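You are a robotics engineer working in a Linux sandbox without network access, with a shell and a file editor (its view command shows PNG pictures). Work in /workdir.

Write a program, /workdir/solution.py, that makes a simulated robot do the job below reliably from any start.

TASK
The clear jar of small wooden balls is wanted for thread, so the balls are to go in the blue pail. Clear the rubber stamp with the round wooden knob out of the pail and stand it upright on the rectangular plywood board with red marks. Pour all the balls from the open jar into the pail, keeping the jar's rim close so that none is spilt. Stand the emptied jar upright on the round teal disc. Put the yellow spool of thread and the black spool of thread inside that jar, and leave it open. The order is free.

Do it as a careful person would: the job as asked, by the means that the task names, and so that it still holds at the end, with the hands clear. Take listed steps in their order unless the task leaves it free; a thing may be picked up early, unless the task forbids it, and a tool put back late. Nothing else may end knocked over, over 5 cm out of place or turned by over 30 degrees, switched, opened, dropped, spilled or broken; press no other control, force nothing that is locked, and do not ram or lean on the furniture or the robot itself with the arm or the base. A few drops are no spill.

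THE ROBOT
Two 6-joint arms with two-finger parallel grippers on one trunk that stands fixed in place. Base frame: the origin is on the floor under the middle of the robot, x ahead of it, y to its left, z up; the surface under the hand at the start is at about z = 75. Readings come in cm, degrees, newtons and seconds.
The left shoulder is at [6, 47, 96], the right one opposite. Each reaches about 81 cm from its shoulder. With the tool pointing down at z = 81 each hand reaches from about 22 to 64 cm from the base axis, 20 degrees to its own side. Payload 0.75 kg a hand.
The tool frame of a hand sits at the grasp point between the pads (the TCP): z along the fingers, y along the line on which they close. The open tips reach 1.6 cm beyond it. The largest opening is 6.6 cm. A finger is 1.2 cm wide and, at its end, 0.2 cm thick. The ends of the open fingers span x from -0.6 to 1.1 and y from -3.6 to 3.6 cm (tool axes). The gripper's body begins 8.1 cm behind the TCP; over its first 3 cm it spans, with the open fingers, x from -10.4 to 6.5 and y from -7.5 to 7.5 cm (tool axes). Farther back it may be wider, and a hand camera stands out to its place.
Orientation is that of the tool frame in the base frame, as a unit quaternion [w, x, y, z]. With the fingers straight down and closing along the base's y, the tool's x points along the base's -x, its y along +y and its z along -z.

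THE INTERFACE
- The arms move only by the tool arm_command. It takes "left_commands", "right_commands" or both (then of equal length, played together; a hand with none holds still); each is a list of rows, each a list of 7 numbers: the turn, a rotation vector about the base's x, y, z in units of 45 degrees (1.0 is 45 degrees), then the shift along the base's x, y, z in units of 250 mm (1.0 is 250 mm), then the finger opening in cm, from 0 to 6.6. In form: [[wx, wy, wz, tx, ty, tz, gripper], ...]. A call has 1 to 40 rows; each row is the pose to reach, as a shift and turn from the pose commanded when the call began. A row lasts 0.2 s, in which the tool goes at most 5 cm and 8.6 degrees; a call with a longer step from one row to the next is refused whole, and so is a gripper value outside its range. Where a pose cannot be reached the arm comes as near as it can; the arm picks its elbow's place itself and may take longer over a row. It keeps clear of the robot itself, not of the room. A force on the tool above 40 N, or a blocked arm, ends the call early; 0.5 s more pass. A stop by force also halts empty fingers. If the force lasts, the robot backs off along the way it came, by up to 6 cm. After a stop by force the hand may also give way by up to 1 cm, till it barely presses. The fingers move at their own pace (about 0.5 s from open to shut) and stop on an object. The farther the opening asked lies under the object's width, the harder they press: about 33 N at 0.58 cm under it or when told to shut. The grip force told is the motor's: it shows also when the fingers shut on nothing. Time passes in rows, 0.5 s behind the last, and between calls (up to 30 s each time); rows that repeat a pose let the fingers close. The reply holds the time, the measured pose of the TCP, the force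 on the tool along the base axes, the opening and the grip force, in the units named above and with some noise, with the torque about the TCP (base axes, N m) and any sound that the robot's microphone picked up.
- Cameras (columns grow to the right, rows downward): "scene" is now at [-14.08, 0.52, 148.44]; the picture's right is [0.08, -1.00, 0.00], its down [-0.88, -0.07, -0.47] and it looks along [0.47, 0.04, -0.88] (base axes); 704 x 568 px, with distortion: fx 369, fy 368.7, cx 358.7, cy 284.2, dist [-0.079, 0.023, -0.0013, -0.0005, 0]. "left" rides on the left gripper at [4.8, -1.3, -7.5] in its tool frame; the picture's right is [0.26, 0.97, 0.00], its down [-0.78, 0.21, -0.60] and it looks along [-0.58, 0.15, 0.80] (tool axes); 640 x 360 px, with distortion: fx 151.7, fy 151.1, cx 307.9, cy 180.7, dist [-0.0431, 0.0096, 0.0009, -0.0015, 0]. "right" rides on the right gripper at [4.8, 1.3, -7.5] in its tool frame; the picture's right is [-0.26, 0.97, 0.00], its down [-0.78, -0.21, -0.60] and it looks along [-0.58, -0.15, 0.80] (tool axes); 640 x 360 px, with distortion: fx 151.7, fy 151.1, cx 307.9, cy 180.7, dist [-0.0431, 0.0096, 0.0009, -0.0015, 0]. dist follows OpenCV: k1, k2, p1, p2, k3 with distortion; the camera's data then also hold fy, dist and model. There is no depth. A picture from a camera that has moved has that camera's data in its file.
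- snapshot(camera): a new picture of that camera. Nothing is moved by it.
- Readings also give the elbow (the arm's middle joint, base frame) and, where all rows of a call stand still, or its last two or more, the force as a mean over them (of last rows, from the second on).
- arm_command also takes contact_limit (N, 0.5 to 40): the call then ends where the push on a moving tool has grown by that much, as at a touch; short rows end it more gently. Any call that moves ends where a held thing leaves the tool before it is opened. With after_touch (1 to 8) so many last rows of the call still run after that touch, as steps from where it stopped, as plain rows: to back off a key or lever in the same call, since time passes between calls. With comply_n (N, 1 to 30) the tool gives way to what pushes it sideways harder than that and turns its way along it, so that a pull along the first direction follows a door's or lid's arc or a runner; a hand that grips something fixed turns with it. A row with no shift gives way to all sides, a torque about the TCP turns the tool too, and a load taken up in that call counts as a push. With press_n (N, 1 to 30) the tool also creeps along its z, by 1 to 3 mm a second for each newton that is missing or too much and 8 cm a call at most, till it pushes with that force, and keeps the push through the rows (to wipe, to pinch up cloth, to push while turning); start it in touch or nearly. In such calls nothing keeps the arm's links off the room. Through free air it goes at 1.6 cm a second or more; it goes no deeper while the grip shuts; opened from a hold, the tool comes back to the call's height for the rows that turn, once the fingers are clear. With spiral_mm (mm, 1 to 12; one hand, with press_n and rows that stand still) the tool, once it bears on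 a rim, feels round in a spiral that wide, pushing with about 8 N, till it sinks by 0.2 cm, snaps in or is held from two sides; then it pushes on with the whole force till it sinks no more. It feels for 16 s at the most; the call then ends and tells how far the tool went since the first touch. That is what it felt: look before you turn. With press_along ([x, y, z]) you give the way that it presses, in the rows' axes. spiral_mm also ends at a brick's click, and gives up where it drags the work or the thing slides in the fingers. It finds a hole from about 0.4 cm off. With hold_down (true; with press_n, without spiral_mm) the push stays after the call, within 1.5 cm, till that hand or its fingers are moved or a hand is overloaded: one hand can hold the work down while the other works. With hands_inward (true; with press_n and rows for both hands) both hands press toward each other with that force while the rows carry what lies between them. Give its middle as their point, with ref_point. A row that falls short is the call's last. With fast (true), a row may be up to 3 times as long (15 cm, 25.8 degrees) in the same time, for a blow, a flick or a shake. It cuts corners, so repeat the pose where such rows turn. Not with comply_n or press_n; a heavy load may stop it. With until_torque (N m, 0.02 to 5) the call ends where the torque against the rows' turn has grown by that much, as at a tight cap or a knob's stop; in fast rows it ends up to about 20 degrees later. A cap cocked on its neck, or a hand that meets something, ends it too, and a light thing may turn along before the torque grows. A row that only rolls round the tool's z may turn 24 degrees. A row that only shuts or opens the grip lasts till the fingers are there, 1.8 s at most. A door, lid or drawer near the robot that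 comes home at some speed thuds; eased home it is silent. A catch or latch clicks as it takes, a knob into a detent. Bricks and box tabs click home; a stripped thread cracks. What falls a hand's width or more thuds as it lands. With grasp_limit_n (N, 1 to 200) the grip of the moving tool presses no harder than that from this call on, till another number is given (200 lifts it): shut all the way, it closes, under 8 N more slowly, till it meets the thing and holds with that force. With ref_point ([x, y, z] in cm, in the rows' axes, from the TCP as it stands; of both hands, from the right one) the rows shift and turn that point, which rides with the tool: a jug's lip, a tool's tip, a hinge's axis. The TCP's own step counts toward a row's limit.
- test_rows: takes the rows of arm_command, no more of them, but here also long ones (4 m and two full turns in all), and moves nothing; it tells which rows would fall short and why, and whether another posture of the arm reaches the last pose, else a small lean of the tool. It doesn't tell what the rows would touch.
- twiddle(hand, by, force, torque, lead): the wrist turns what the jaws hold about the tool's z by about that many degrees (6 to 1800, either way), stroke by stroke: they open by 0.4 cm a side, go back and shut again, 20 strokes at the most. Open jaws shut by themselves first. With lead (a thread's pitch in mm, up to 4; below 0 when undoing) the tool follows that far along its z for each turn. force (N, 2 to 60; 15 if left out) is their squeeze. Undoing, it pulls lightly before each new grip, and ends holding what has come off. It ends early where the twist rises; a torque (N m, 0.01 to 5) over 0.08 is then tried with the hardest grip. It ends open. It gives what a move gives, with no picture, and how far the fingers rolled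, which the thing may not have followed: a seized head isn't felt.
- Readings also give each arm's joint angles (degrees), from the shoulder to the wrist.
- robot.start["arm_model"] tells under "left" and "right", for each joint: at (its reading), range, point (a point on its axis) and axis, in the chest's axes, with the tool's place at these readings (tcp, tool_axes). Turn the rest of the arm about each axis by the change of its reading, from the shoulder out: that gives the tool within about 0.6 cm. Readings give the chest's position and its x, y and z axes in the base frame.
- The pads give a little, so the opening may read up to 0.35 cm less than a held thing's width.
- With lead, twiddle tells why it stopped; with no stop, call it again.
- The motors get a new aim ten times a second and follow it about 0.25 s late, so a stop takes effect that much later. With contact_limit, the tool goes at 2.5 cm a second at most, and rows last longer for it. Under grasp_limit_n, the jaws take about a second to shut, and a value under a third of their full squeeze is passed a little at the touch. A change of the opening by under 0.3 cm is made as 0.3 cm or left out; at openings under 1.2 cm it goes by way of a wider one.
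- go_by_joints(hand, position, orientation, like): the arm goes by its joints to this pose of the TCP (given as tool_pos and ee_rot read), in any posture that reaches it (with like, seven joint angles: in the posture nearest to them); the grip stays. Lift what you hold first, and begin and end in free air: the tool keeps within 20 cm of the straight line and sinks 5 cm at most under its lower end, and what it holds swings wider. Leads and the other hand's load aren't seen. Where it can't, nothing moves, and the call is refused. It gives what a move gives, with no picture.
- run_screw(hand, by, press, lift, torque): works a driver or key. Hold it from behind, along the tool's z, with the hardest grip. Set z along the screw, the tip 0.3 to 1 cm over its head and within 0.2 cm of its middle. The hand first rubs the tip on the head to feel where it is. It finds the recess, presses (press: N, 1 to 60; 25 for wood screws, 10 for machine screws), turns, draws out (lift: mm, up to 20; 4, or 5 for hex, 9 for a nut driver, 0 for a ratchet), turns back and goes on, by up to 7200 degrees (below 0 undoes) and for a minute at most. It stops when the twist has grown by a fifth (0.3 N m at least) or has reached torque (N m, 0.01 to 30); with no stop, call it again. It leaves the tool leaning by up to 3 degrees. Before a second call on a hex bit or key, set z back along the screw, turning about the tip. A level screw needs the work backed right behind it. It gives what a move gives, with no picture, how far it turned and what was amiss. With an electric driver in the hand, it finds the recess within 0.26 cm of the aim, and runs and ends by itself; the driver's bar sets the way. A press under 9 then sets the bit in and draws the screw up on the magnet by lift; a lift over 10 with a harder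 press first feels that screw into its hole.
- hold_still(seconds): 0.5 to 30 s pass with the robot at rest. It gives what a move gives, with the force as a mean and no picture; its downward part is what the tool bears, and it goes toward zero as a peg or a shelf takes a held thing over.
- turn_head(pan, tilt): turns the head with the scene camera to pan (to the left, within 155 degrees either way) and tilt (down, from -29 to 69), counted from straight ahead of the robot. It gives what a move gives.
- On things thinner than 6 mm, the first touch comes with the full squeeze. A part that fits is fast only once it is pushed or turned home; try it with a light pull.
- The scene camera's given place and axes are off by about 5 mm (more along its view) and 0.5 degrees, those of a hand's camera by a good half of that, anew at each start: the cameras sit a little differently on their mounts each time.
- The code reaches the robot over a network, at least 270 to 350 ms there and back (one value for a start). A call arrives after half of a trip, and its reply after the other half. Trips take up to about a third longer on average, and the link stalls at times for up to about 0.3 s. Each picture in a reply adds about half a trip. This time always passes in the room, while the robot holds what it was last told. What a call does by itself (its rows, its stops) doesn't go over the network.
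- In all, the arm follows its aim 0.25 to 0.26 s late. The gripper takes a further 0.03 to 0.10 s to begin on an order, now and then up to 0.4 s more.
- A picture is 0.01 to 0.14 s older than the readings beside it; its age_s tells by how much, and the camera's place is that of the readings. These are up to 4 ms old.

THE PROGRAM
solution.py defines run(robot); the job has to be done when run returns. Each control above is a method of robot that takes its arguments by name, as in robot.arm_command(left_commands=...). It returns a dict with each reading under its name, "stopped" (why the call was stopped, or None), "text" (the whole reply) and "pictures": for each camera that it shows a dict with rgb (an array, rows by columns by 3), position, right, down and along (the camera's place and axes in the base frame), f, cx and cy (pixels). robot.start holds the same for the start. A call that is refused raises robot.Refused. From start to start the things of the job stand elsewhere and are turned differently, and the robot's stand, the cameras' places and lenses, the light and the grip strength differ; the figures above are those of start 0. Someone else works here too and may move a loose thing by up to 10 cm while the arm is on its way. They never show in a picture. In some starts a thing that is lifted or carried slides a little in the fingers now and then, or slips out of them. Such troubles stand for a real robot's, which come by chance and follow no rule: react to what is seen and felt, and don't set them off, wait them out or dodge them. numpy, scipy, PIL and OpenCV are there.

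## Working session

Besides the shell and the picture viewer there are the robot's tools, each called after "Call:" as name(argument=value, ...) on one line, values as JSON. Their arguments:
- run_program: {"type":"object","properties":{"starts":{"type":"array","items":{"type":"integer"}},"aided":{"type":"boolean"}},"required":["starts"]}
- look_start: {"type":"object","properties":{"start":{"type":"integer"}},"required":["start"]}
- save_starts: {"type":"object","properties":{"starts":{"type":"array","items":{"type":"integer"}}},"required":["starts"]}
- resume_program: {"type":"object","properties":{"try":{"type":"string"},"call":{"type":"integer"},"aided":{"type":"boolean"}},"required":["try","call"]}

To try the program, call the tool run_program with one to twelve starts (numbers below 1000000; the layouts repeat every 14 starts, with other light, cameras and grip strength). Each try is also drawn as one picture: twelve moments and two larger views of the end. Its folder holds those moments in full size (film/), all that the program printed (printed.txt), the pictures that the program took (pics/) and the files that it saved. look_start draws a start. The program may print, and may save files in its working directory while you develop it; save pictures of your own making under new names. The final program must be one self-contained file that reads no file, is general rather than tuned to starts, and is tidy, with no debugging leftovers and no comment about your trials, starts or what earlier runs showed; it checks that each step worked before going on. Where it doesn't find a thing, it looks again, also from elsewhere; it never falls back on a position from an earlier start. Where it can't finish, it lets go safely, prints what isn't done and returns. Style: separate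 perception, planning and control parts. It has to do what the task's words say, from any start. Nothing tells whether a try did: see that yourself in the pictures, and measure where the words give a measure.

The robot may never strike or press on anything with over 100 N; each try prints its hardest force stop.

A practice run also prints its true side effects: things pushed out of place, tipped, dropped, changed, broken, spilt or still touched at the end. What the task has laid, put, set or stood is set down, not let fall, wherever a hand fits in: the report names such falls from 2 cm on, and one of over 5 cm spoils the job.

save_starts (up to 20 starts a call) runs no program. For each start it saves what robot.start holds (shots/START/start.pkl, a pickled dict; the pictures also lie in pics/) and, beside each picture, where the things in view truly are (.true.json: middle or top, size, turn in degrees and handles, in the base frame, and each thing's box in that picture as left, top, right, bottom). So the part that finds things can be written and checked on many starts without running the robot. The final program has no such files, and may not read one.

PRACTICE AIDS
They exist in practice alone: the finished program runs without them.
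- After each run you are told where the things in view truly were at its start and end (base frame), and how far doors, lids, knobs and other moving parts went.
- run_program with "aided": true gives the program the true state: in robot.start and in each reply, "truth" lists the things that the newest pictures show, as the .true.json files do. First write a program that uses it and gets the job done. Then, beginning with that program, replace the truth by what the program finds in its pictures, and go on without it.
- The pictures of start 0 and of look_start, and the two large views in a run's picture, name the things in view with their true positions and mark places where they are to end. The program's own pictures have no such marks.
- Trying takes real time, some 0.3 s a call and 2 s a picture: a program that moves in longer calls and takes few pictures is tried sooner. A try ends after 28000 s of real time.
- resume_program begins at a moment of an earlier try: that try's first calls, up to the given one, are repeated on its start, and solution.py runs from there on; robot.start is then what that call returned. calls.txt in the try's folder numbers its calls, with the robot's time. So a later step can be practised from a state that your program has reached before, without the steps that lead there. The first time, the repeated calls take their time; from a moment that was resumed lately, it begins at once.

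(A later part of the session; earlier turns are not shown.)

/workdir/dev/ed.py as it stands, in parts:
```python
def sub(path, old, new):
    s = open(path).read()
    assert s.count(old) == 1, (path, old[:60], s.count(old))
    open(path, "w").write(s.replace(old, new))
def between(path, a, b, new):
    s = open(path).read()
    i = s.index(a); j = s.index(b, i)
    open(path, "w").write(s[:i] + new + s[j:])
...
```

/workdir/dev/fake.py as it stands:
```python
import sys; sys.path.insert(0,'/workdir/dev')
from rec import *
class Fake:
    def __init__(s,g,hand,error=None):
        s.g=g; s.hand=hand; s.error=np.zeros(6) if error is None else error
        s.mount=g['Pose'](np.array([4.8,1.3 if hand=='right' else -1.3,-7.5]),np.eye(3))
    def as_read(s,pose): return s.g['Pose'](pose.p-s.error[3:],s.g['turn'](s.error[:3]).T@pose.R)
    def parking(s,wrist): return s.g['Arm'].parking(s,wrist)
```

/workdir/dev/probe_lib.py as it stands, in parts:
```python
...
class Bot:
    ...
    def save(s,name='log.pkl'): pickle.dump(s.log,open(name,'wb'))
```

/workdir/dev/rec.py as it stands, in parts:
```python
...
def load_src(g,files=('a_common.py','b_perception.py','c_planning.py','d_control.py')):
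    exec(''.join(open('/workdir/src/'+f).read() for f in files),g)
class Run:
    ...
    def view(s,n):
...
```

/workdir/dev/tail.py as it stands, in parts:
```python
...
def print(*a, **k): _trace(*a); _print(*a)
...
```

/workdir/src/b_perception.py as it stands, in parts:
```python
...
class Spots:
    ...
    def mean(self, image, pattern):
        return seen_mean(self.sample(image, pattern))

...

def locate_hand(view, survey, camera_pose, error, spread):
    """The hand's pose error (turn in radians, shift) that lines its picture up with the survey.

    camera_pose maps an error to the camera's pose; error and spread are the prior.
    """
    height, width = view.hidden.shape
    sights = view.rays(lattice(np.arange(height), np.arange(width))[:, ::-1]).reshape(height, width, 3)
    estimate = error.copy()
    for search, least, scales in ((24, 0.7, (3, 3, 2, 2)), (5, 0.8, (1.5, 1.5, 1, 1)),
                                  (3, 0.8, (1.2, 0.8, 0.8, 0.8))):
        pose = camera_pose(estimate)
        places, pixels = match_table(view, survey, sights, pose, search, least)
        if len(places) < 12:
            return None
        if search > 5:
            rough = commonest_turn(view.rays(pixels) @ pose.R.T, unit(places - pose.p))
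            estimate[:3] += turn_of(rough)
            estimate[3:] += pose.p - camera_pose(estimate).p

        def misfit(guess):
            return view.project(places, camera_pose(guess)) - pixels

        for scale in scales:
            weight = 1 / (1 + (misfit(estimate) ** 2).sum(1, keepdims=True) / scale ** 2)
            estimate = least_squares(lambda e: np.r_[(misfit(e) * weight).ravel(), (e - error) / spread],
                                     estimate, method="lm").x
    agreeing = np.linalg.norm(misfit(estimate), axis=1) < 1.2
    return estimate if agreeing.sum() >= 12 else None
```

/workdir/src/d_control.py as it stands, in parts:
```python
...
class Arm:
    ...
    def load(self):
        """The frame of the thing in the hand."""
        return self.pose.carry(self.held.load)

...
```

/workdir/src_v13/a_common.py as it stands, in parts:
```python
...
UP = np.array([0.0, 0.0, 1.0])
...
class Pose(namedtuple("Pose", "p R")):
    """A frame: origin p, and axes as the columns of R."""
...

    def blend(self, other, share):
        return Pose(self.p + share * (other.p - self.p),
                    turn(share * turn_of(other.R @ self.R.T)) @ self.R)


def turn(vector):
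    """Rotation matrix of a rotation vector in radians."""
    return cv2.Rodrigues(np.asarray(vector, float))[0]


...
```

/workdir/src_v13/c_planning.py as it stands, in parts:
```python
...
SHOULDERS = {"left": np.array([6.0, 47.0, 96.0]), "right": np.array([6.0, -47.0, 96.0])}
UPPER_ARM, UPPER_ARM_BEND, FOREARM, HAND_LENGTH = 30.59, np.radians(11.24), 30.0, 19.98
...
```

```bash
cat > /tmp/w/fit.py <<'E'
import sys; sys.path.insert(0,'/workdir/dev')
from fake import *
load_src(globals())
np.set_printoptions(suppress=True,linewidth=220,precision=1,floatmode='fixed')
res=pickle.load(open('/tmp/w/locs.pkl','rb'))
def axes_points(hand,q,read):
    s=1 if hand=='right' else -1
    q=np.radians(np.delete(q,2)); R=turn(s*q[0]*UP); S=SHOULDERS[hand]; y=R[:,1]
    up=q[1]+UPPER_ARM_BEND; el=S+UPPER_ARM*(R@turn([0,up,0]))[:,2]; Rf=R@turn([0,q[1]+q[2],0]); W=el+FOREARM*Rf[:,2]
    R4=Rf@turn(s*q[3]*UP)
    return np.array([UP,y,y,Rf[:,2],R4[:,1],read.R[:,2]]),np.array([S,S,el,W,W,W])
def jac(o):
    read=Pose(*o['read']); a,p=axes_points(o['hand'],o['q'],read)
    return np.vstack([a.T,np.cross(a,read.p-p).T])
if __name__=='__main__':
  for run in res[:12]:
    print(run[0]['path'])
    for o in run:
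        if o['hand']=='right' and o['e'] is not None:
            J=jac(o); read=Pose(*o['read']); a,p=axes_points(o['hand'],o['q'],read)
            print('%3d %-28s'%(o['n'],o['caller'][-28:]),'%3d'%o['cnt'],np.degrees(o['e'][:3]),o['e'][3:],'tool',np.degrees(read.R.T@o['e'][:3]),read.R.T@o['e'][3:],'dq',np.degrees(np.linalg.solve(J,o['e'])),'q',np.delete(o['q'],2).round().astype(int))
E
cd /tmp/w; python fit.py | head -120
```

```text
/workdir/runs/023_start36
 41 empty_jar/take_jar/look       42 [-2.8 -1.3 -2.0] [-0.5  0.0  0.3] tool [ 2.9 -1.3  1.9] [ 0.4  0.0 -0.3] dq [ 2.4 -1.6  0.7 -2.9 -0.5  3.8] q [ -2 -22 100   1 101  -2]
 44 empty_jar/take_jar/look       53 [1.1 1.0 2.3] [-1.3  0.7  0.0] tool [-2.7  0.1  0.2] [ 0.2  1.4 -0.3] dq [ 0.1 -0.7  1.2 -2.8 -1.5  1.9] q [ -1  12 142 -62 -46  28]
 47 empty_jar/take_jar/look       30 [1.5 0.3 2.2] [-1.2  0.8  0.0] tool [-2.5 -0.8  0.1] [ 0.1  1.3 -0.4] dq [ 0.1 -0.1  1.4 -2.3 -2.2  1.1] q [  5  24 138 -43 -46  13]
 58 empty_jar/pour/look           29 [ 0.0 -0.4 -0.7] [-1.1  0.0  0.0] tool [-0.4 -0.7  0.2] [ 0.5 -0.5 -0.8] dq [ 1.4 -0.6  1.2 -2.3 -1.4  3.1] q [ 66  34  73 121 -34 -10]
 67 empty_jar/stand_jar/look      38 [-1.0  1.9  3.4] [-1.7  0.5 -0.1] tool [-3.9  1.3 -0.1] [0.0 1.7 0.2] dq [ 0.7 -0.7  0.5 -4.1 -1.5  2.9] q [ 14  24 115 -93 -53  48]
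 87 seek_spool/look_down/look     81 [ 0.1 -1.5  0.2] [-0.6  0.3  0.1] tool [ 0.6 -1.3 -0.5] [ 0.3  0.5 -0.3] dq [ 1.2 -1.3  1.8 -1.8 -1.8  2.2] q [ 31   7 118   0  34  -1]
 90 stow/take/look                62 [-0.6 -1.7 -0.2] [-0.4  0.2  0.1] tool [ 1.4 -1.0  0.2] [ 0.3  0.4 -0.1] dq [ 1.3 -1.1  1.5 -1.5 -1.4  2.2] q [ 34  16 104   1  62  -2]
 93 stow/take/look                47 [-0.2 -1.7  0.2] [-0.6  0.2  0.1] tool [ 1.1 -1.3 -0.2] [ 0.4  0.5 -0.0] dq [ 1.3 -1.4  2.2 -1.3 -2.1  1.9] q [ 34  22 108   2  51  -3]
 98 put_in_jar/look_down/look    107 [ 0.2 -1.7 -0.4] [-0.8  0.2  0.0] tool [ 1.1 -1.4  0.0] [ 0.4  0.6 -0.2] dq [ 1.2 -1.8  3.2 -1.6 -2.9  2.0] q [40 25 78  3 57 -4]
100 stow/put_in_jar/look         112 [-0.7 -1.7 -0.9] [-0.5  0.3 -0.2] tool [ 1.7 -0.8  0.9] [0.2 0.5 0.2] dq [ 1.1 -1.2  2.6 -1.6 -2.3  2.2] q [41 43 54  1 84 -2]
115 seek_spool/look_down/look     79 [ 0.4 -1.6 -0.2] [-1.0  0.3  0.1] tool [ 1.1 -1.3 -0.2] [ 0.3  1.0 -0.2] dq [ 1.6 -1.4  2.4 -1.8 -2.5  2.5] q [49 27 88  4 49 -6]
118 stow/take/look                43 [-0.8 -1.0 -0.2] [-1.0  0.4 -0.1] tool [ 1.2  0.4 -0.4] [0.0 1.0 0.2] dq [ 1.9 -0.7  1.3 -2.7 -1.9  3.4] q [ 45  20 104  30  31 -49]
126 seek_spool/look_down/look     89 [ 0.3 -1.1 -0.0] [-0.7  0.4  0.1] tool [ 0.6 -1.0 -0.2] [ 0.1  0.8 -0.1] dq [ 1.6 -0.8  1.1 -1.7 -1.4  2.6] q [ 46   9 114   4  38  -6]
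129 stow/take/look                98 [-0.4 -1.8 -0.4] [-0.4  0.4 -0.2] tool [ 1.6 -0.9  0.4] [-0.0  0.5  0.2] dq [ 1.5 -0.4  1.0 -1.8 -1.6  2.7] q [ 48  18 100   1  63  -2]
131 stow/take/look                50 [-0.2 -1.2 -0.2] [-0.6  0.6  0.1] tool [ 1.1 -0.6  0.2] [-0.0  0.8 -0.0] dq [ 1.6 -0.4  0.5 -1.3 -0.8  2.6] q [ 48  24 104   2  52  -3]
136 put_in_jar/look_down/look    100 [-0.1 -1.5 -0.5] [-0.5  0.3 -0.1] tool [ 1.2 -1.0  0.1] [0.2 0.6 0.0] dq [ 1.2 -1.1  2.1 -1.8 -2.2  2.2] q [40 24 79  3 56 -4]
138 stow/put_in_jar/look         115 [-0.7 -1.8 -0.9] [-0.5  0.2 -0.2] tool [ 1.7 -0.9  0.9] [0.2 0.5 0.2] dq [ 1.2 -1.6  3.2 -1.7 -2.6  2.1] q [41 44 52  1 85 -2]
/workdir/runs/023_start39
 45 empty_jar/take_jar/look       24 [-2.5  1.5 -2.6] [0.5 0.0 0.0] tool [2.5 1.4 2.6] [-0.5  0.0  0.0] dq [ 2.2  1.7 -1.5 -2.7  1.1  4.3] q [ -2 -22 100   1 100  -2]
 48 empty_jar/take_jar/look       26 [-4.2  1.5 -0.8] [ 0.7  0.9 -0.5] tool [-0.2  4.1  1.9] [ 0.1 -0.7  1.0] dq [ 1.9  0.2 -2.1 -2.9  3.0  5.4] q [   2   38   92 -113  -74   52]
 70 pour/tip_out/look             26 [2.0 2.7 2.8] [0.1 1.1 0.1] tool [ 3.5 -0.2  2.6] [ 0.4 -0.8  0.7] dq [-0.8  0.6 -2.0 -1.6  4.5  3.2] q [ 64  35  84  58 -32 117]
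 95 empty_jar/take_jar/look       50 [ 3.0 -0.4  2.5] [0.4 1.3 0.3] tool [-3.9 -0.3  0.8] [-0.4  1.3  0.3] dq [-0.5  0.2 -0.5 -2.5  3.6  2.1] q [ 62  24 104 106 -44 -65]
 98 empty_jar/take_jar/look       36 [ 2.8 -1.0  2.6] [0.5 1.5 0.2] tool [-3.7 -1.1  0.5] [-0.6  1.5  0.2] dq [-0.2  0.4 -0.7 -3.0  3.2  2.3] q [ 59  35  97 109 -45 -70]
108 empty_jar/stand_jar/look      64 [2.3 0.5 2.1] [ 0.5  1.4 -0.0] tool [-3.1 -0.5  0.4] [-0.6  1.1  0.7] dq [-0.7  1.1 -1.7 -1.4  3.5  0.9] q [ 57  21 110 103 -27 -81]
129 seek_spool/look_down/look     63 [-1.9  0.6 -0.7] [ 0.8 -0.2 -0.2] tool [1.0 1.8 0.3] [-0.3 -0.7  0.4] dq [-0.5  1.6 -2.4 -1.0  2.7  0.5] q [ 50  17 102  -4  43   3]
131 stow/take/look                51 [-2.0  0.7 -0.5] [ 0.7 -0.2 -0.2] tool [0.8 2.0 0.3] [-0.2 -0.7  0.2] dq [-0.6  1.5 -2.4 -0.9  2.9  0.5] q [ 52  18 102   0  42   0]
133 stow/take/look                27 [-1.6  1.1 -0.2] [ 0.4 -0.2 -0.0] tool [0.2 1.9 0.2] [-0.1 -0.5  0.1] dq [-0.5  0.9 -2.1 -0.2  3.0 -0.1] q [ 52  24 105   2  33  -2]
138 put_in_jar/look_down/look     71 [-1.6  1.0 -0.9] [ 0.6 -0.2 -0.1] tool [0.7 1.8 0.7] [-0.2 -0.6  0.2] dq [-0.4  2.0 -3.8 -0.8  3.6  0.8] q [45 34 62  2 60 -2]
140 stow/put_in_jar/look          66 [-1.6  0.5 -1.0] [ 0.6 -0.2 -0.1] tool [1.0 1.5 0.7] [-0.3 -0.6  0.2] dq [-0.2  2.0 -3.7 -1.1  3.3  1.0] q [45 40 61  1 61 -1]
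155 seek_spool/look_down/look     93 [-1.9  1.1 -0.6] [ 0.8  0.0 -0.4] tool [0.9 2.0 0.3] [-0.4 -0.5  0.6] dq [-0.1  2.3 -3.2 -1.6  2.9  1.5] q [36 20 97  3 43 -5]
159 stow/take/look                82 [-1.9  1.0 -0.6] [ 0.7  0.0 -0.3] tool [1.0 2.0 0.3] [-0.5 -0.4  0.5] dq [-0.1  2.2 -3.2 -1.5  3.0  1.3] q [ 38  19 100   1  43  -1]
162 stow/take/look                39 [-1.3  0.9 -0.2] [ 0.4  0.1 -0.2] tool [0.5 1.5 0.1] [-0.3 -0.2  0.3] dq [-0.0  1.4 -2.4 -1.0  2.5  1.0] q [ 37  26 104   2  33  -2]
167 put_in_jar/look_down/look     74 [-1.6  1.0 -0.9] [ 0.6 -0.2 -0.1] tool [0.7 1.8 0.7] [-0.2 -0.6  0.2] dq [-0.3  2.1 -3.9 -0.8  3.6  0.8] q [44 33 64  2 59 -2]
169 stow/put_in_jar/look          71 [-1.5  0.1 -1.0] [ 0.5 -0.2 -0.2] tool [1.2 1.2 0.6] [-0.1 -0.5  0.3] dq [-0.1  1.4 -2.4 -1.4  2.1  1.2] q [46 39 62  0 61 -1]
/workdir/runs/023_start43
 43 empty_jar/take_jar/look       25 [ 0.2 -1.7 -5.8] [ 0.1 -0.8  0.9] tool [-0.0 -1.8  5.8] [-0.1 -0.8 -0.9] dq [-2.0 -0.7 -1.2  0.1  0.0  3.8] q [ -1 -22 100   1 100  -1]
 63 empty_jar/pour/look           38 [ 2.8  2.4 -4.8] [ 0.3 -1.8 -0.8] tool [ 0.3 -2.2  5.7] [-1.9 -0.8 -0.1] dq [-0.5 -2.1  5.1 -3.0  0.0  9.2] q [ 68  40  62 128 -40 -14]
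/workdir/runs/023_start44
 40 empty_jar/take_jar/look       33 [ 0.0 -4.1 -2.0] [-0.1 -0.8  0.9] tool [ 0.1 -4.1  2.0] [ 0.1 -0.8 -1.0] dq [-1.9 -2.5  0.2  0.0 -1.8  0.1] q [ -1 -23 101   1 100  -1]
 43 empty_jar/take_jar/look       24 [ 1.8 -2.6 -2.7] [ 1.0 -1.4  1.0] tool [ 1.6 -3.1  2.2] [-1.2 -1.6 -0.1] dq [-2.9 -0.3  0.0 -1.1 -2.9  1.5] q [ 16   5 151  -5 -33   4]
 59 empty_jar/pour/look           37 [-1.3  0.6 -3.6] [ 0.9 -1.7 -0.3] tool [ 0.6 -3.5  1.3] [-1.9 -0.0  0.1] dq [-0.7 -1.0  1.8 -0.5 -2.6  1.7] q [ 73  42  59 128 -46 -12]
 68 empty_jar/stand_jar/look      32 [ 2.2  0.0 -1.3] [-0.5  0.0  0.7] tool [ 0.7 -2.1  1.2] [-0.5  0.5 -0.4] dq [ 0.4 -1.3  1.7  3.7 -1.2 -1.7] q [ 28   2 145 -70 -42  39]
 90 seek_spool/look_down/look     75 [ 2.5 -2.0 -1.5] [ 1.0 -0.7  0.4] tool [-0.4 -3.0  1.9] [-0.5 -1.2 -0.2] dq [-2.0 -1.2  1.5  1.0 -3.5 -0.7] q [ 37  11 111  -6  41   4]
 93 stow/take/look                70 [ 2.1 -1.9 -1.7] [ 1.1 -0.7  0.2] tool [-0.7 -2.7  1.7] [-0.4 -1.2 -0.2] dq [-1.9 -1.1  1.1  0.6 -2.8 -0.4] q [37 19 99 -1 66  1]
 95 stow/take/look                66 [ 2.2 -2.0 -1.7] [ 1.0 -0.7  0.1] tool [-0.6 -2.9  1.8] [-0.3 -1.2 -0.1] dq [-1.9 -1.2  1.7  0.6 -3.5 -0.5] q [ 37  24 104  -1  55   1]
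100 put_in_jar/look_down/look    101 [ 2.9 -1.6 -1.7] [ 0.6 -0.4  0.6] tool [-0.0 -3.2  1.7] [-0.3 -0.7 -0.5] dq [-1.1 -1.8  2.2  0.6 -3.6  0.3] q [49 14 97  1 52 -3]
103 stow/put_in_jar/look          85 [ 2.6 -1.2 -1.5] [ 0.6 -0.3  0.4] tool [-0.7 -2.8  1.4] [-0.2 -0.7 -0.4] dq [-1.1 -1.8  2.1  0.8 -3.1  0.1] q [51 28 81  0 75 -1]
125 seek_spool/look_down/look     84 [ 2.1 -2.5 -1.5] [ 1.4 -1.1  0.5] tool [-0.3 -3.1  1.8] [-0.8 -1.6 -0.2] dq [-2.2 -0.7  0.8  1.2 -3.2 -1.2] q [26 24 92 -2 48 -1]
129 stow/take/look               149 [ 2.1 -2.4 -1.6] [ 1.4 -1.1  0.2] tool [ 0.8 -3.1  1.6] [ 0.1 -1.7 -0.2] dq [-2.1 -0.8  1.0  0.8 -3.2 -0.7] q [ 28  36  73  -1  75 -29]
131 stow/take/look                98 [ 1.9 -1.9 -1.9] [ 1.5 -1.0  0.2] tool [ 0.5 -2.7  1.9] [ 0.1 -1.8 -0.2] dq [-2.2 -0.3  0.1  0.8 -2.3 -0.6] q [ 28  39  76  -1  68 -29]
136 put_in_jar/look_down/look     93 [ 3.1 -1.4 -1.5] [ 0.6 -0.5  0.8] tool [-0.4 -3.3  1.7] [-0.2 -0.8 -0.7] dq [-1.3 -2.2  2.3  1.0 -3.4 -0.1] q [50 13 96  0 54 -1]
139 stow/put_in_jar/look          96 [ 2.8 -1.3 -1.4] [ 0.6 -0.3  0.4] tool [-0.8 -3.0  1.4] [-0.1 -0.7 -0.4] dq [-1.2 -2.0  2.4  0.8 -3.5  0.1] q [51 28 81 -1 74  1]
/workdir/runs/023_start46
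 42 empty_jar/take_jar/look       36 [-2.1 -0.5  1.2] [-0.0 -0.6  0.2] tool [ 2.1 -0.5 -1.3] [ 0.0 -0.6 -0.3] dq [ 0.3 -0.3 -0.3 -2.1  0.0 -1.3] q [ -2 -23 101   1 100  -2]
 46 empty_jar/take_jar/look       24 [-1.4 -1.2  3.0] [-1.4  0.2 -0.2] tool [-2.2  1.6 -2.2] [-0.1  1.3  0.6] dq [ 0.8 -1.3  2.1 -2.1  0.1 -2.0] q [   6   42   83 -117  -80   55]
 67 empty_jar/pour/look           30 [-2.1 -1.2  0.8] [-0.1 -0.0  0.4] tool [ 0.8 -0.6 -2.4] [ 0.1  0.3 -0.2] dq [ 0.1  0.5 -2.3  1.5 -2.6 -4.0] q [ 70  51  40 150 -34 -44]
 76 empty_jar/stand_jar/look      34 [-0.7 -2.1  2.3] [-1.0  0.6 -0.0] tool [-1.2 -0.9 -2.9] [ 0.1  1.1 -0.2] dq [ 1.4  0.2  0.8  0.1 -1.9 -2.3] q [ 47  14 135   0 -32   1]
 96 seek_spool/look_down/look     92 [-0.7 -1.5  2.6] [-0.4  0.3  0.2] tool [ 0.7 -0.2 -3.0] [-0.0  0.5 -0.2] dq [ 1.0 -0.3  0.1 -1.6 -0.1 -0.8] q [ 53  16 106   3  39  -2]
 99 stow/take/look                82 [-0.5 -1.3  2.6] [-0.3  0.2  0.2] tool [ 1.0 -0.3 -2.7] [-0.0  0.4 -0.2] dq [ 0.9 -0.3  0.1 -1.3 -0.1 -1.0] q [ 55  19 100   2  54   1]
101 stow/take/look                38 [-0.1 -1.3  2.8] [-0.5  0.2  0.2] tool [ 0.7 -0.6 -2.9] [ 0.1  0.5 -0.2] dq [ 1.1 -0.7  0.7 -1.2 -0.6 -1.0] q [ 55  25 102   2  44   1]
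108 put_in_jar/look_down/look     98 [-0.9 -1.8  2.2] [-0.2  0.1  0.1] tool [ 1.1 -0.5 -2.7] [-0.0  0.2 -0.1] dq [ 0.7 -0.5  0.6 -1.5 -0.7 -1.3] q [46 26 75  1 58  1]
110 stow/put_in_jar/look          99 [-0.7 -1.5  2.2] [-0.1  0.1  0.1] tool [ 1.2 -0.5 -2.4] [-0.0  0.1 -0.1] dq [ 0.6 -0.4  0.6 -1.4 -0.7 -1.3] q [46 38 65  2 70  1]
124 seek_spool/look_down/look    105 [-1.3 -1.7  2.4] [-0.2  0.1 -0.1] tool [ 1.2 -0.5 -2.9] [0.1 0.2 0.1] dq [ 0.9 -0.2  0.7 -2.1 -1.0 -0.5] q [ 37  17 103   2  42  -2]
127 stow/take/look                95 [-1.1 -1.6  2.4] [-0.1  0.1 -0.1] tool [ 1.5 -0.6 -2.6] [0.1 0.2 0.1] dq [ 1.0 -0.2  0.7 -2.0 -1.0 -0.6] q [38 20 98  2 55  0]
129 stow/take/look                67 [-0.9 -1.5  2.7] [-0.2  0.2 -0.1] tool [ 1.2 -0.6 -2.9] [0.1 0.3 0.1] dq [ 0.9 -0.3  0.8 -1.8 -1.2 -0.7] q [ 38  25 101   2  45   0]
138 put_in_jar/look_down/look    100 [-1.1 -1.9  2.1] [-0.2  0.1  0.0] tool [ 1.2 -0.5 -2.7] [ 0.0  0.2 -0.0] dq [ 0.7 -0.4  0.6 -1.7 -0.8 -1.1] q [44 26 77  2 56  0]
140 stow/put_in_jar/look         103 [-0.7 -1.4  2.2] [-0.0  0.1  0.1] tool [ 1.2 -0.4 -2.4] [-0.1  0.1 -0.1] dq [ 0.5 -0.2  0.3 -1.4 -0.5 -1.4] q [46 37 65  2 70  1]
/workdir/runs/023_start47
 57 empty_jar/take_jar/look       21 [-3.9 -1.4  1.0] [0.4 0.2 0.1] tool [ 3.9 -1.3 -1.1] [-0.4  0.2 -0.1] dq [ 3.7 -0.1 -0.2 -4.0 -1.2  1.9] q [ -1 -22 100   1 100  -1]
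 60 empty_jar/take_jar/look       43 [-2.6 -2.7  4.8] [0.7 1.3 0.7] tool [-2.9 -2.6 -4.6] [-0.8  1.4  0.2] dq [ 0.2  0.7 -0.9 -5.4  0.0 -0.5] q [ 48  23 118  82 -41 -43]
 75 empty_jar/take_jar/look       50 [-3.1 -2.0  4.2] [1.1 1.6 0.7] tool [-2.2 -2.2 -4.6] [-1.0  1.8  0.4] dq [ 0.3  1.3 -2.6 -2.9 -0.0 -3.3] q [ 48  22 118  85 -43 -46]
 87 empty_jar/pour/look           27 [-3.1 -4.5  1.9] [0.6 1.1 0.1] tool [-2.3 -0.5 -5.3] [0.7 0.5 0.9] dq [ 0.4  2.7 -3.7 -3.0 -1.2 -3.1] q [ 68  35  72 121 -35  -3]
 96 empty_jar/stand_jar/look      28 [-2.3 -2.0  5.7] [-0.3  1.4 -0.7] tool [-3.7  1.5 -5.1] [0.2 0.8 1.3] dq [ 1.1  2.0 -3.0 -5.4 -0.6  0.0] q [ 17  26 117 -74 -44  43]
117 seek_spool/look_down/look     76 [-2.2 -2.7  4.0] [0.9 0.7 0.1] tool [ 1.5 -0.2 -5.0] [-1.1 -0.1  0.4] dq [ 0.5  1.7 -3.1 -2.8  1.2 -2.4] q [46 24 93  3 39  1]
121 stow/take/look                42 [-2.7 -2.2  3.5] [ 0.6  0.2 -0.2] tool [ 0.1  2.6 -4.2] [-0.1 -0.6  0.3] dq [ 0.4  1.6 -3.3 -5.0  1.9  0.6] q [ 40  26  95  39  43 -70]
128 put_in_jar/look_down/look    115 [-3.0 -3.1  2.5] [ 1.2  0.6 -0.2] tool [ 3.1 -0.7 -3.9] [-1.2 -0.2  0.7] dq [ 1.0  2.9 -4.5 -3.8  0.9 -1.3] q [37 34 60  2 65  0]
131 stow/put_in_jar/look          83 [-2.5 -3.2  3.7] [ 0.9  0.7 -0.2] tool [ 1.3 -0.9 -5.3] [-0.9  0.1  0.8] dq [ 0.6  1.9 -2.7 -3.0 -0.1 -2.3] q [38 29 84  5 35  1]
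149 seek_spool/look_down/look     70 [-2.2 -2.7  4.1] [ 0.9  0.7 -0.1] tool [ 1.9 -0.3 -5.0] [-1.0 -0.1  0.4] dq [ 1.0  1.7 -2.3 -3.8  0.1 -1.0] q [ 41   9 115   6  38  -3]
151 stow/take/look                65 [-2.1 -2.7  4.2] [ 1.0  0.6 -0.1] tool [ 2.1 -0.4 -4.9] [-1.1 -0.2  0.4] dq [ 0.8  1.8 -2.4 -3.7  0.2 -1.2] q [ 43  10 115   4  40   1]
153 stow/take/look                33 [-2.0 -2.4  4.7] [ 1.0  0.5 -0.3] tool [ 1.7 -0.3 -5.4] [-1.0 -0.3  0.5] dq [ 0.4  1.8 -2.3 -3.6  0.2 -1.9] q [ 43  16 117   5  31   0]
158 put_in_jar/look_down/look     89 [-2.9 -3.1  2.7] [ 1.2  0.6 -0.2] tool [ 2.9 -0.7 -4.0] [-1.1 -0.2  0.7] dq [ 0.9  2.8 -4.5 -3.7  1.0 -1.5] q [37 36 59  3 64  2]
160 stow/put_in_jar/look          95 [-2.9 -2.9  2.8] [ 1.4  0.6 -0.3] tool [ 3.1 -0.4 -3.8] [-1.3 -0.3  0.7] dq [ 0.8  3.5 -5.9 -3.8  2.0 -1.3] q [38 41 58  4 65  1]
/workdir/runs/023_start48
 40 empty_jar/take_jar/look       26 [ 0.7  0.9 -0.6] [ 0.0 -0.4  0.5] tool [-0.7  0.9  0.7] [-0.1 -0.4 -0.5] dq [-1.5  0.9 -1.8  0.7  1.8 -0.7] q [ -1 -22 100   1 100   0]
 43 empty_jar/take_jar/look       34 [-1.6 -1.3 -4.1] [ 0.7 -0.3  0.0] tool [4.4 1.1 0.6] [ 0.0 -0.8  0.0] dq [ 0.8 -1.3  1.5  3.8  4.3 -1.5] q [  1  23 120 -94 -54  43]
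 61 empty_jar/take_jar/look       32 [-1.8 -0.9 -3.6] [ 0.9 -0.3  0.0] tool [3.9 1.1 0.2] [-0.1 -0.9  0.1] dq [ 1.0 -0.9  0.4  3.3  4.0 -1.1] q [  4  18 127 -83 -50  42]
109 seek_spool/look_down/look     46 [-1.2  1.6 -0.3] [ 0.4 -0.3  0.3] tool [-0.6  1.8  0.6] [-0.1 -0.5 -0.3] dq [-1.0  0.5 -1.9  0.9  3.4 -0.9] q [ 54  13 109   5  38  -8]
112 stow/take/look                61 [-1.0  1.9 -0.3] [ 0.6 -0.5  0.7] tool [-1.1  1.9  0.3] [ 0.0 -0.8 -0.7] dq [-1.5  0.4 -2.2  1.3  3.6 -1.8] q [57 22 94 -1 62  0]
115 stow/take/look                23 [-0.4  1.4 -0.6] [ 0.4 -0.4  0.6] tool [-1.0  1.1  0.6] [ 0.1 -0.6 -0.6] dq [-1.2 -0.3 -1.0  1.3  2.3 -1.5] q [57 28 98 -1 52  2]
120 put_in_jar/look_down/look     86 [0.1 1.7 0.1] [ 0.7 -0.6  0.4] tool [-1.2  1.2  0.4] [-0.3 -1.0 -0.3] dq [-1.7  0.6 -2.2  2.4  2.7 -2.7] q [43 21 85  0 51  0]
122 stow/put_in_jar/look         103 [-0.5  2.0 -0.1] [ 0.9 -0.3  0.5] tool [-0.9  1.8  0.1] [-0.5 -0.8 -0.5] dq [-1.2  2.6 -5.6  1.0  4.9 -1.3] q [43 40 59 -1 80  1]
141 seek_spool/look_down/look     66 [-0.3  1.8 -0.5] [ 0.9 -0.6  0.1] tool [-0.6  1.6  0.7] [-0.4 -1.0  0.1] dq [-2.0  1.2 -2.2  2.3  2.6 -3.1] q [ 36   7 118  -1  35   0]
144 stow/take/look                46 [-0.5  1.7 -0.6] [ 0.9 -0.5  0.2] tool [-0.6  1.7  0.6] [-0.4 -1.0 -0.2] dq [-1.7  1.4 -2.6  0.8  2.9 -1.5] q [ 37  16 103  -1  59   2]
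146 stow/take/look                43 [-0.5  1.9 -0.5] [ 0.9 -0.5  0.2] tool [-0.7  1.8  0.5] [-0.4 -0.9 -0.2] dq [-1.7  1.2 -2.6  1.1  3.3 -1.9] q [ 37  22 107  -1  49   2]
152 put_in_jar/look_down/look     89 [-0.1  2.0  0.0] [ 0.9 -0.5  0.4] tool [-1.2  1.6  0.4] [-0.5 -1.0 -0.2] dq [-1.8  1.3 -3.2  2.4  3.5 -2.7] q [42 22 83 -1 52  0]
154 stow/put_in_jar/look         102 [-0.6  2.1 -0.1] [ 1.0 -0.3  0.5] tool [-1.0  1.9  0.1] [-0.6 -0.9 -0.5] dq [-1.3  2.7 -5.9  1.1  5.1 -1.4] q [44 40 60 -1 79  1]
/workdir/runs/023_start50
 43 empty_jar/take_jar/look       36 [-1.7 -1.5 -2.0] [ 0.4  0.8 -0.4] tool [ 1.7 -1.5  2.0] [-0.3  0.8  0.4] dq [ 3.3 -0.5  1.2 -1.8 -2.3  4.9] q [ -2 -22 100   1 101  -2]
 46 empty_jar/take_jar/look       53 [1.6 0.7 1.9] [-0.8  2.1 -0.3] tool [-2.5 -0.5  0.4] [-0.1  2.0  1.0] dq [ 3.2  0.8  0.6  2.1 -1.0 -0.4] q [  0  10 142 -66 -44  32]
 50 empty_jar/take_jar/look       24 [1.9 0.1 1.8] [-0.7  2.1 -0.2] tool [-2.3 -1.2  0.4] [-0.3  2.0  0.9] dq [ 2.9  1.1  0.3  1.7 -2.0 -0.0] q [  4  23 137 -47 -44  15]
 65 empty_jar/pour/look           25 [ 0.4 -0.6 -1.3] [-0.4  1.3  0.4] tool [-0.8 -1.0  0.7] [1.4 0.4 0.1] dq [ 1.5  2.3 -4.4  0.3 -3.2  0.2] q [ 67  35  72 122 -35 -12]
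 99 seek_spool/look_down/look     73 [ 0.3 -1.7 -0.4] [-0.2  1.7  0.0] tool [ 0.8 -1.5  0.2] [-0.8  1.5  0.2] dq [ 3.0  0.7 -0.6 -2.9 -1.5  5.4] q [ 34   5 117  -2  39   1]
102 stow/take/look                57 [-0.4 -1.8 -0.9] [0.0 1.6 0.1] tool [ 1.4 -1.2  0.9] [-1.0  1.3 -0.1] dq [ 2.6  0.7 -1.2 -1.5 -0.8  4.1] q [ 34  15 103   1  62  -4]
104 stow/take/look                56 [-0.3 -1.8 -0.6] [-0.1  1.8 -0.0] tool [ 1.3 -1.3  0.6] [-1.0  1.5  0.0] dq [ 2.8  0.6 -1.1 -1.4 -1.0  4.3] q [ 34  22 107   2  52  -5]
109 put_in_jar/look_down/look     74 [ 0.3 -1.5 -1.1] [-0.1  1.6  0.0] tool [ 1.2 -1.4  0.7] [-1.0  1.2  0.4] dq [ 2.0  1.0 -1.3 -2.0 -1.2  3.7] q [39 24 78  4 57 -5]
111 stow/put_in_jar/look         104 [-0.4 -1.9 -1.3] [-0.0  1.5 -0.1] tool [ 1.6 -1.1  1.3] [-1.1  1.1  0.1] dq [ 1.8  1.6 -2.7 -1.5 -0.0  3.3] q [41 42 56  1 83 -3]
125 seek_spool/look_down/look     59 [ 0.4 -1.8 -0.7] [-0.2  1.7 -0.0] tool [ 1.4 -1.4  0.3] [-1.1  1.2  0.4] dq [ 2.1  1.1 -1.6 -2.4 -1.2  3.9] q [49 27 87  4 50 -6]
127 stow/take/look                36 [-0.4 -1.2 -0.5] [-0.1  1.5 -0.3] tool [ 1.4  0.0 -0.1] [-1.1  0.5  0.9] dq [ 2.2  1.4 -1.9 -2.9 -1.5  4.2] q [ 45  21 101  27  37 -47]
137 put_in_jar/look_down/look     66 [ 0.5 -2.1 -1.1] [-0.1  1.5 -0.3] tool [ 1.5 -1.8  0.7] [-0.8  1.1  0.6] dq [ 2.0  0.7 -0.1 -2.4 -2.6  3.8] q [40 24 77  2 58 -5]
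140 stow/put_in_jar/look          52 [ 0.8 -1.2 -0.2] [-0.1  1.6  0.0] tool [ 0.3 -1.4  0.0] [-0.9  1.2  0.5] dq [ 1.8  1.0 -1.2 -2.0 -1.4  3.3] q [40 23 96  5 32 -6]
/workdir/runs/023_start53
 41 empty_jar/take_jar/look       31 [-1.6  1.8 -2.9] [ 0.4  0.7 -0.5] tool [1.7 1.8 2.9] [-0.4  0.7  0.5] dq [ 3.3  1.6 -0.4 -1.9  0.5  5.7] q [ -2 -22 100   1 101  -1]
 89 seek_spool/look_down/look    101 [-1.1  0.6 -1.0] [ 0.4  0.7 -0.1] tool [0.5 1.3 0.9] [-0.7  0.1  0.4] dq [ 0.5  2.0 -3.0 -1.1  2.3  2.2] q [ 51  16 101   1  43  -6]
 91 stow/take/look                75 [-1.0  0.4 -1.0] [ 0.3  0.6 -0.1] tool [0.5 1.0 0.8] [-0.6  0.1  0.3] dq [ 0.5  1.6 -2.6 -1.0  2.0  2.0] q [ 52  18 101   1  44  -2]
 93 stow/take/look                28 [-1.4  1.1 -0.6] [0.3 0.8 0.0] tool [0.1 1.7 0.6] [-0.8  0.2  0.2] dq [ 0.4  1.8 -3.6 -0.6  3.6  1.5] q [ 52  25 103   2  35  -4]
 98 put_in_jar/look_down/look     87 [-1.1  1.0 -1.6] [ 0.5  0.5 -0.0] tool [0.6 1.4 1.5] [-0.7 -0.0  0.3] dq [ 0.3  2.9 -5.4 -1.0  3.9  2.3] q [44 35 60  2 63 -4]
100 stow/put_in_jar/look          79 [-0.9  0.2 -1.6] [ 0.4  0.5 -0.1] tool [0.9 0.8 1.4] [-0.6  0.1  0.3] dq [ 0.5  2.3 -4.2 -1.2  2.5  2.4] q [45 41 57  2 64 -2]
114 seek_spool/look_down/look    108 [-1.4  1.1 -1.2] [ 0.3  1.0 -0.2] tool [0.7 1.7 1.1] [-0.7  0.6  0.5] dq [ 1.3  2.3 -3.5 -1.9  2.8  3.7] q [36 19 98  2 44 -5]
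116 stow/take/look               106 [-1.3  1.1 -1.1] [ 0.2  0.9 -0.2] tool [0.6 1.7 0.9] [-0.6  0.5  0.4] dq [ 1.1  2.0 -3.3 -1.6  2.9  3.2] q [37 20 99  2 43 -4]Exception ignored on flushing sys.stdout:
BrokenPipeError: [Errno 32] Broken pipe
```

```bash
cat > /tmp/w/gp.py <<'E'
exec(open('/tmp/w/fit.py').read().split("if __name__")[0])
from scipy.optimize import minimize
D=np.r_[[np.degrees(1)]*3,1,1,1]
def skew(v): return np.array([[0,-v[2],v[1]],[v[2],0,-v[0]],[-v[1],v[0],0]])
seqs=[]
for run in res:
    for hand in ('left','right'):
        s=[]
        for o in run:
            if o['hand']==hand and o['e'] is not None:
                read=Pose(*o['read']); o['J']=D[:,None]*jac(o)*np.radians(1)
                o['T']=np.block([[read.R,np.zeros((3,3))],[np.zeros((3,3)),read.R]])
                o['B']=np.block([[np.eye(3),np.zeros((3,3))],[-skew(read.p-[45,0,75])*np.radians(1),np.eye(3)]])
                info=o['info']/np.outer(D,D)+np.diag(1/np.array([4,4,4,.9,.9,.9])**2)
                o['C']=np.linalg.inv(info); o['y']=o['e']*D; o['qq']=np.delete(o['q'],2)
                s.append(o)
        if s: seqs.append(s)
def cov(s,h):
    h=np.exp(h); n=len(s)
    J=np.vstack([o['J'] for o in s]); T=np.vstack([o['T'] for o in s]); B=np.vstack([o['B'] for o in s])
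    K=(J*h[0:6]**2)@J.T+(T*np.repeat(h[6:8],3)**2)@T.T+(B*np.repeat(h[8:10],3)**2)@B.T
    q=np.array([o['qq'] for o in s]); 
    k=np.exp(-np.abs(q[:,None]-q[None]).max(2)/(60*h[10]))
    K=K+((J*h[11:17]**2)@J.T)*np.kron(k,np.ones((6,6)))
    for i,o in enumerate(s): K[6*i:6*i+6,6*i:6*i+6]+=o['C']*h[17]**2+(o['J']*h[18]**2)@o['J'].T
    return K
def nll(h):
    t=0
    for s in seqs:
        K=cov(s,h); y=np.concatenate([o['y'] for o in s]); L=np.linalg.cholesky(K); t+=np.log(np.diag(L)).sum()+.5*(np.linalg.solve(L,y)**2).sum()
    return t
if __name__=='__main__':
    h0=np.log(np.r_[[1.2]*3,[2]*3,.5,.2,.4,.4,1,[.4]*6,1,.2])
    r=minimize(nll,h0,method='L-BFGS-B',bounds=[(-5,3)]*19,options=dict(maxiter=40)); np.set_printoptions(precision=2); print(np.exp(r.x),r.fun); np.save('/tmp/w/h.npy',r.x)
E
cd /tmp/w; time OMP_NUM_THREADS=1 python gp.py
cat > /tmp/w/ev.py <<'E'
exec(open('/tmp/w/gp.py').read().split("if __name__")[0])
h=np.load('/tmp/w/h.npy'); rows={}
for s in seqs:
    K=cov(s,h); y=np.concatenate([o['y'] for o in s])
    for i,o in enumerate(s):
        if i==0: continue
        p=K[6*i:6*i+6,:6*i]@np.linalg.solve(K[:6*i,:6*i],y[:6*i])
        key=s[i-1]['caller'].split('/',1)[1]+' -> '+o['caller'].split('/',1)[1] if np.abs(o['qq']-s[i-1]['qq']).max()>50 else 'near'
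        rows.setdefault(key,[]).append(np.r_[o['y']-s[i-1]['y'],o['y']-p,o['y']-o['T']@s[i-1]['T'].T@s[i-1]['y'],o['y']])
for k,v in rows.items():
    v=np.array(v)
    if len(v)>2: print('%-40s %3d'%(k,len(v)),*[n+' %.2f %.2f'%(np.sqrt((v[:,a:a+3]**2).sum(1).mean()),np.sqrt((v[:,a+3:a+6]**2).sum(1).mean())) for n,a in (('carry',0),('| gp',6),('| tool',12),('| zero',18))])
E
python ev.py
```

```text
[0.71 0.24 0.31 2.31 1.45 2.47 0.43 0.20 0.33 0.64 0.91 0.12 0.12 0.01 0.13 0.19 0.20 1.16 0.01] -3609.1379837077125
real	0m19.841s
user	0m18.278s
sys	0m1.520s
Traceback (most recent call last):
  File "/tmp/w/ev.py", line 1, in <module>
    exec(open('/tmp/w/gp.py').read().split("if __name__")[0])
    ~~~~^^^^^^^^^^^^^^^^^^^^^^^^^^^^^^^^^^^^^^^^^^^^^^^^^^^^^
  File "<string>", line 1
    exec(open('/tmp/w/fit.py').read().split("
                                            ^
SyntaxError: unterminated string literal (detected at line 1)
```

```bash
cd /tmp/w; sed -i '1s/.*/exec(open("\/tmp\/w\/gp.py").read().rsplit("if __name__",1)[0])/' ev.py; python ev.py
```

```text
near                                     500 carry 1.32 0.49 | gp 0.62 0.37 | tool 0.94 0.53 | zero 4.66 1.03
take_jar/look -> take_jar/look            10 carry 4.35 1.39 | gp 2.11 0.94 | tool 5.28 1.56 | zero 4.17 1.67
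take_jar/look -> pour/look                16 carry 3.17 1.06 | gp 1.01 0.93 | tool 1.93 1.83 | zero 3.35 1.33
pour/look -> stand_jar/look               11 carry 3.81 1.22 | gp 1.29 0.60 | tool 2.10 1.45 | zero 4.79 1.16
stand_jar/look -> look_down/look          14 carry 3.04 1.11 | gp 0.89 0.43 | tool 3.86 1.25 | zero 4.17 0.87
look_down/look -> take/look                8 carry 1.09 0.68 | gp 0.84 0.48 | tool 2.89 1.12 | zero 3.97 1.65
take/look -> look_down/look               11 carry 1.55 0.63 | gp 0.55 0.27 | tool 3.11 0.98 | zero 3.79 1.32
take_jar/look -> look_down/look            3 carry 3.84 0.49 | gp 1.22 0.99 | tool 4.20 0.65 | zero 2.03 0.68
put_in_jar/look -> look_down/look          5 carry 0.39 0.41 | gp 0.25 0.33 | tool 0.51 0.43 | zero 2.00 0.86
pour/look -> look_down/look                8 carry 1.99 0.76 | gp 0.96 0.75 | tool 2.10 2.06 | zero 2.83 1.48
look_down/look -> look_down/look          33 carry 3.37 0.72 | gp 0.81 0.43 | tool 1.41 0.85 | zero 6.23 0.84
```

```bash
cat > /tmp/w/kf.py <<'E'
exec(open("/tmp/w/gp.py").read().rsplit("if __name__",1)[0])
def run_kf(sd,r0,t0,ra,rb,ta,tb,dj):
    rows={}; chi=[]
    for s in seqs:
        x=np.zeros(12); P=np.diag(np.r_[[r0]*3,[t0]*3,sd]**2)
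        for i,o in enumerate(s):
            if i:
                ch=min(np.abs(o['qq']-s[i-1]['qq']).max(),90)/90
                P=P+np.diag(np.r_[[ra+rb*ch]*3,[ta+tb*ch]*3,dj*ch*np.array(sd)]**2)
            H=np.hstack([np.eye(6),o['J']]); S=H@P@H.T+o['C']; v=o['y']-H@x
            if i:
                a='A' if o['q'][5]<0 else 'D'; b='A' if s[i-1]['q'][5]<0 else 'D'
                rows.setdefault(b+a if ch>.55 else 'near',[]).append(v); chi.append(v@np.linalg.solve(S,v))
            G=P@H.T@np.linalg.inv(S); x=x+G@v; P=P-G@H@P
    print((r0,t0,ra,rb,ta,tb,dj),*['| %s %.2f %.2f'%(k,np.sqrt((np.array(v)[:,:3]**2).sum(1).mean()),np.sqrt((np.array(v)[:,3:]**2).sum(1).mean())) for k,v in sorted(rows.items())],'chi2 %.1f max %.0f'%(np.mean(chi),max(chi)))
sd=[.7,.3,.3,2.3,1.5,2.5]
for p in [(.6,.7,.1,.3,.05,.15,0),(.6,.7,.2,.5,.1,.3,0),(.6,.7,.3,.7,.15,.45,0),(.6,.7,.3,.7,.15,.45,.1),(.6,.7,.3,.3,.15,.3,.1),(.6,.7,.3,.3,.15,.3,.2),(.6,.7,.5,1,.15,.75,0),(.6,.7,.5,3.5,.15,.75,0)]: run_kf(sd,*p)
# mean of the joint offsets over runs, for the sag
for hand in ('left','right'):
    X=[]
    for s in seqs:
        if s[0]['hand']==hand:
            h=np.load('/tmp/w/h.npy'); K=cov(s,h); y=np.concatenate([o['y'] for o in s]); J=np.vstack([o['J'] for o in s]); X.append(np.exp(2*h[:6])*(J.T@np.linalg.solve(K,y)))
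    print(hand,np.mean(X,0),np.std(X,0),np.abs(X).max(0))
E
cd /tmp/w; python kf.py
```

```text
(0.6, 0.7, 0.1, 0.3, 0.05, 0.15, 0) | AA 1.14 0.72 | AD 0.97 0.62 | DA 1.93 1.00 | DD 1.03 0.49 | near 0.64 0.38 chi2 5.1 max 32
(0.6, 0.7, 0.2, 0.5, 0.1, 0.3, 0) | AA 1.17 0.73 | AD 1.04 0.63 | DA 1.93 1.00 | DD 1.07 0.51 | near 0.64 0.39 chi2 2.8 max 19
(0.6, 0.7, 0.3, 0.7, 0.15, 0.45, 0) | AA 1.25 0.74 | AD 1.09 0.64 | DA 1.93 1.01 | DD 1.10 0.53 | near 0.65 0.40 chi2 1.8 max 13
(0.6, 0.7, 0.3, 0.7, 0.15, 0.45, 0.1) | AA 1.24 0.74 | AD 1.09 0.64 | DA 1.93 1.01 | DD 1.10 0.52 | near 0.65 0.40 chi2 1.8 max 13
(0.6, 0.7, 0.3, 0.3, 0.15, 0.3, 0.1) | AA 1.17 0.73 | AD 1.02 0.64 | DA 1.93 1.01 | DD 1.08 0.52 | near 0.64 0.39 chi2 2.3 max 19
(0.6, 0.7, 0.3, 0.3, 0.15, 0.3, 0.2) | AA 1.16 0.74 | AD 1.02 0.64 | DA 1.93 1.01 | DD 1.09 0.51 | near 0.65 0.39 chi2 2.2 max 18
(0.6, 0.7, 0.5, 1, 0.15, 0.75, 0) | AA 1.36 0.76 | AD 1.18 0.65 | DA 1.93 1.01 | DD 1.14 0.54 | near 0.67 0.41 chi2 1.2 max 7
(0.6, 0.7, 0.5, 3.5, 0.15, 0.75, 0) | AA 1.49 0.77 | AD 1.35 0.64 | DA 1.94 1.01 | DD 1.18 0.55 | near 0.69 0.41 chi2 0.9 max 5
left [-0.1  0.0 -0.0  0.7 -0.2  0.4] [0.6 0.1 0.1 2.4 1.4 2.5] [1.1 0.4 0.3 5.0 2.7 5.0]
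right [ 0.2 -0.0 -0.2 -1.0 -0.1  1.3] [0.6 0.1 0.2 1.6 1.3 1.7] [1.0 0.3 0.5 3.6 2.9 4.7]
```

```bash
cd /workdir; rm -rf src_v14; cp -r src src_v14; cat dev/ed.py; cat dev/build.sh; cat > /tmp/w/e1.py <<'E'
import sys; sys.path.insert(0,'/workdir/dev')
from ed import *
sub(A,'''    def blend(self, other, share):''','''    def displaced(self, error):
        """The frame turned by the first three numbers, in radians, and shifted by the next three."""
        return Pose(self.p + error[3:6], turn(error[:3]) @ self.R)

    def blend(self, other, share):''')
between(P,'def locate_hand(','    height, width = view.hidden.shape','''def locate_hand(view, survey, camera_pose, flaws, doubt):
    """The arm's flaws that line the hand's picture up with the survey, and their covariance.

    camera_pose maps flaws to the camera's pose; flaws and doubt are what was known before.
    """
''')
E
sed -n 1,30p dev/ed.py >/dev/null; grep -n "error" src/*.py
```

```text
def sub(path, old, new):
    s = open(path).read()
    assert s.count(old) == 1, (path, old[:60], s.count(old))
    open(path, "w").write(s.replace(old, new))
def between(path, a, b, new):
    s = open(path).read()
    i = s.index(a); j = s.index(b, i)
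    open(path, "w").write(s[:i] + new + s[j:])
A,P,C,D,E=["/workdir/src/"+f for f in ("a_common.py","b_perception.py","c_planning.py","d_control.py","e_job.py")]
#!/bin/bash
cd /workdir
if [ "$1" = final ]; then cat src/[a-e]_*.py > solution.py; else cat src/[a-e]_*.py dev/tail.py $1 > solution.py; fi
python3 -m py_compile solution.py && wc -l solution.py
src/b_perception.py:514:def locate_hand(view, survey, camera_pose, error, spread):
src/b_perception.py:515:    """The hand's pose error (turn in radians, shift) that lines its picture up with the survey.
src/b_perception.py:517:    camera_pose maps an error to the camera's pose; error and spread are the prior.
src/b_perception.py:521:    estimate = error.copy()
src/b_perception.py:538:            estimate = least_squares(lambda e: np.r_[(misfit(e) * weight).ravel(), (e - error) / spread],
src/d_control.py:23:        self.error, self.located_at = np.zeros(6), None
src/d_control.py:39:    def corrected(self, error):
src/d_control.py:40:        return Pose(self.read.p + error[3:], turn(error[:3]) @ self.read.R)
src/d_control.py:43:        return Pose(pose.p - self.error[3:], turn(self.error[:3]).T @ pose.R)
src/d_control.py:47:        return self.corrected(self.error)
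src/d_control.py:90:        error = locate_hand(view, survey, lambda e: self.corrected(e).carry(self.mount), self.error, spread)
src/d_control.py:91:        if error is not None:
src/d_control.py:92:            self.error, self.located_at = error, self.joints
src/d_control.py:97:        self.error[5] += np.clip(height - point[2], -1.6, 1.6)
```

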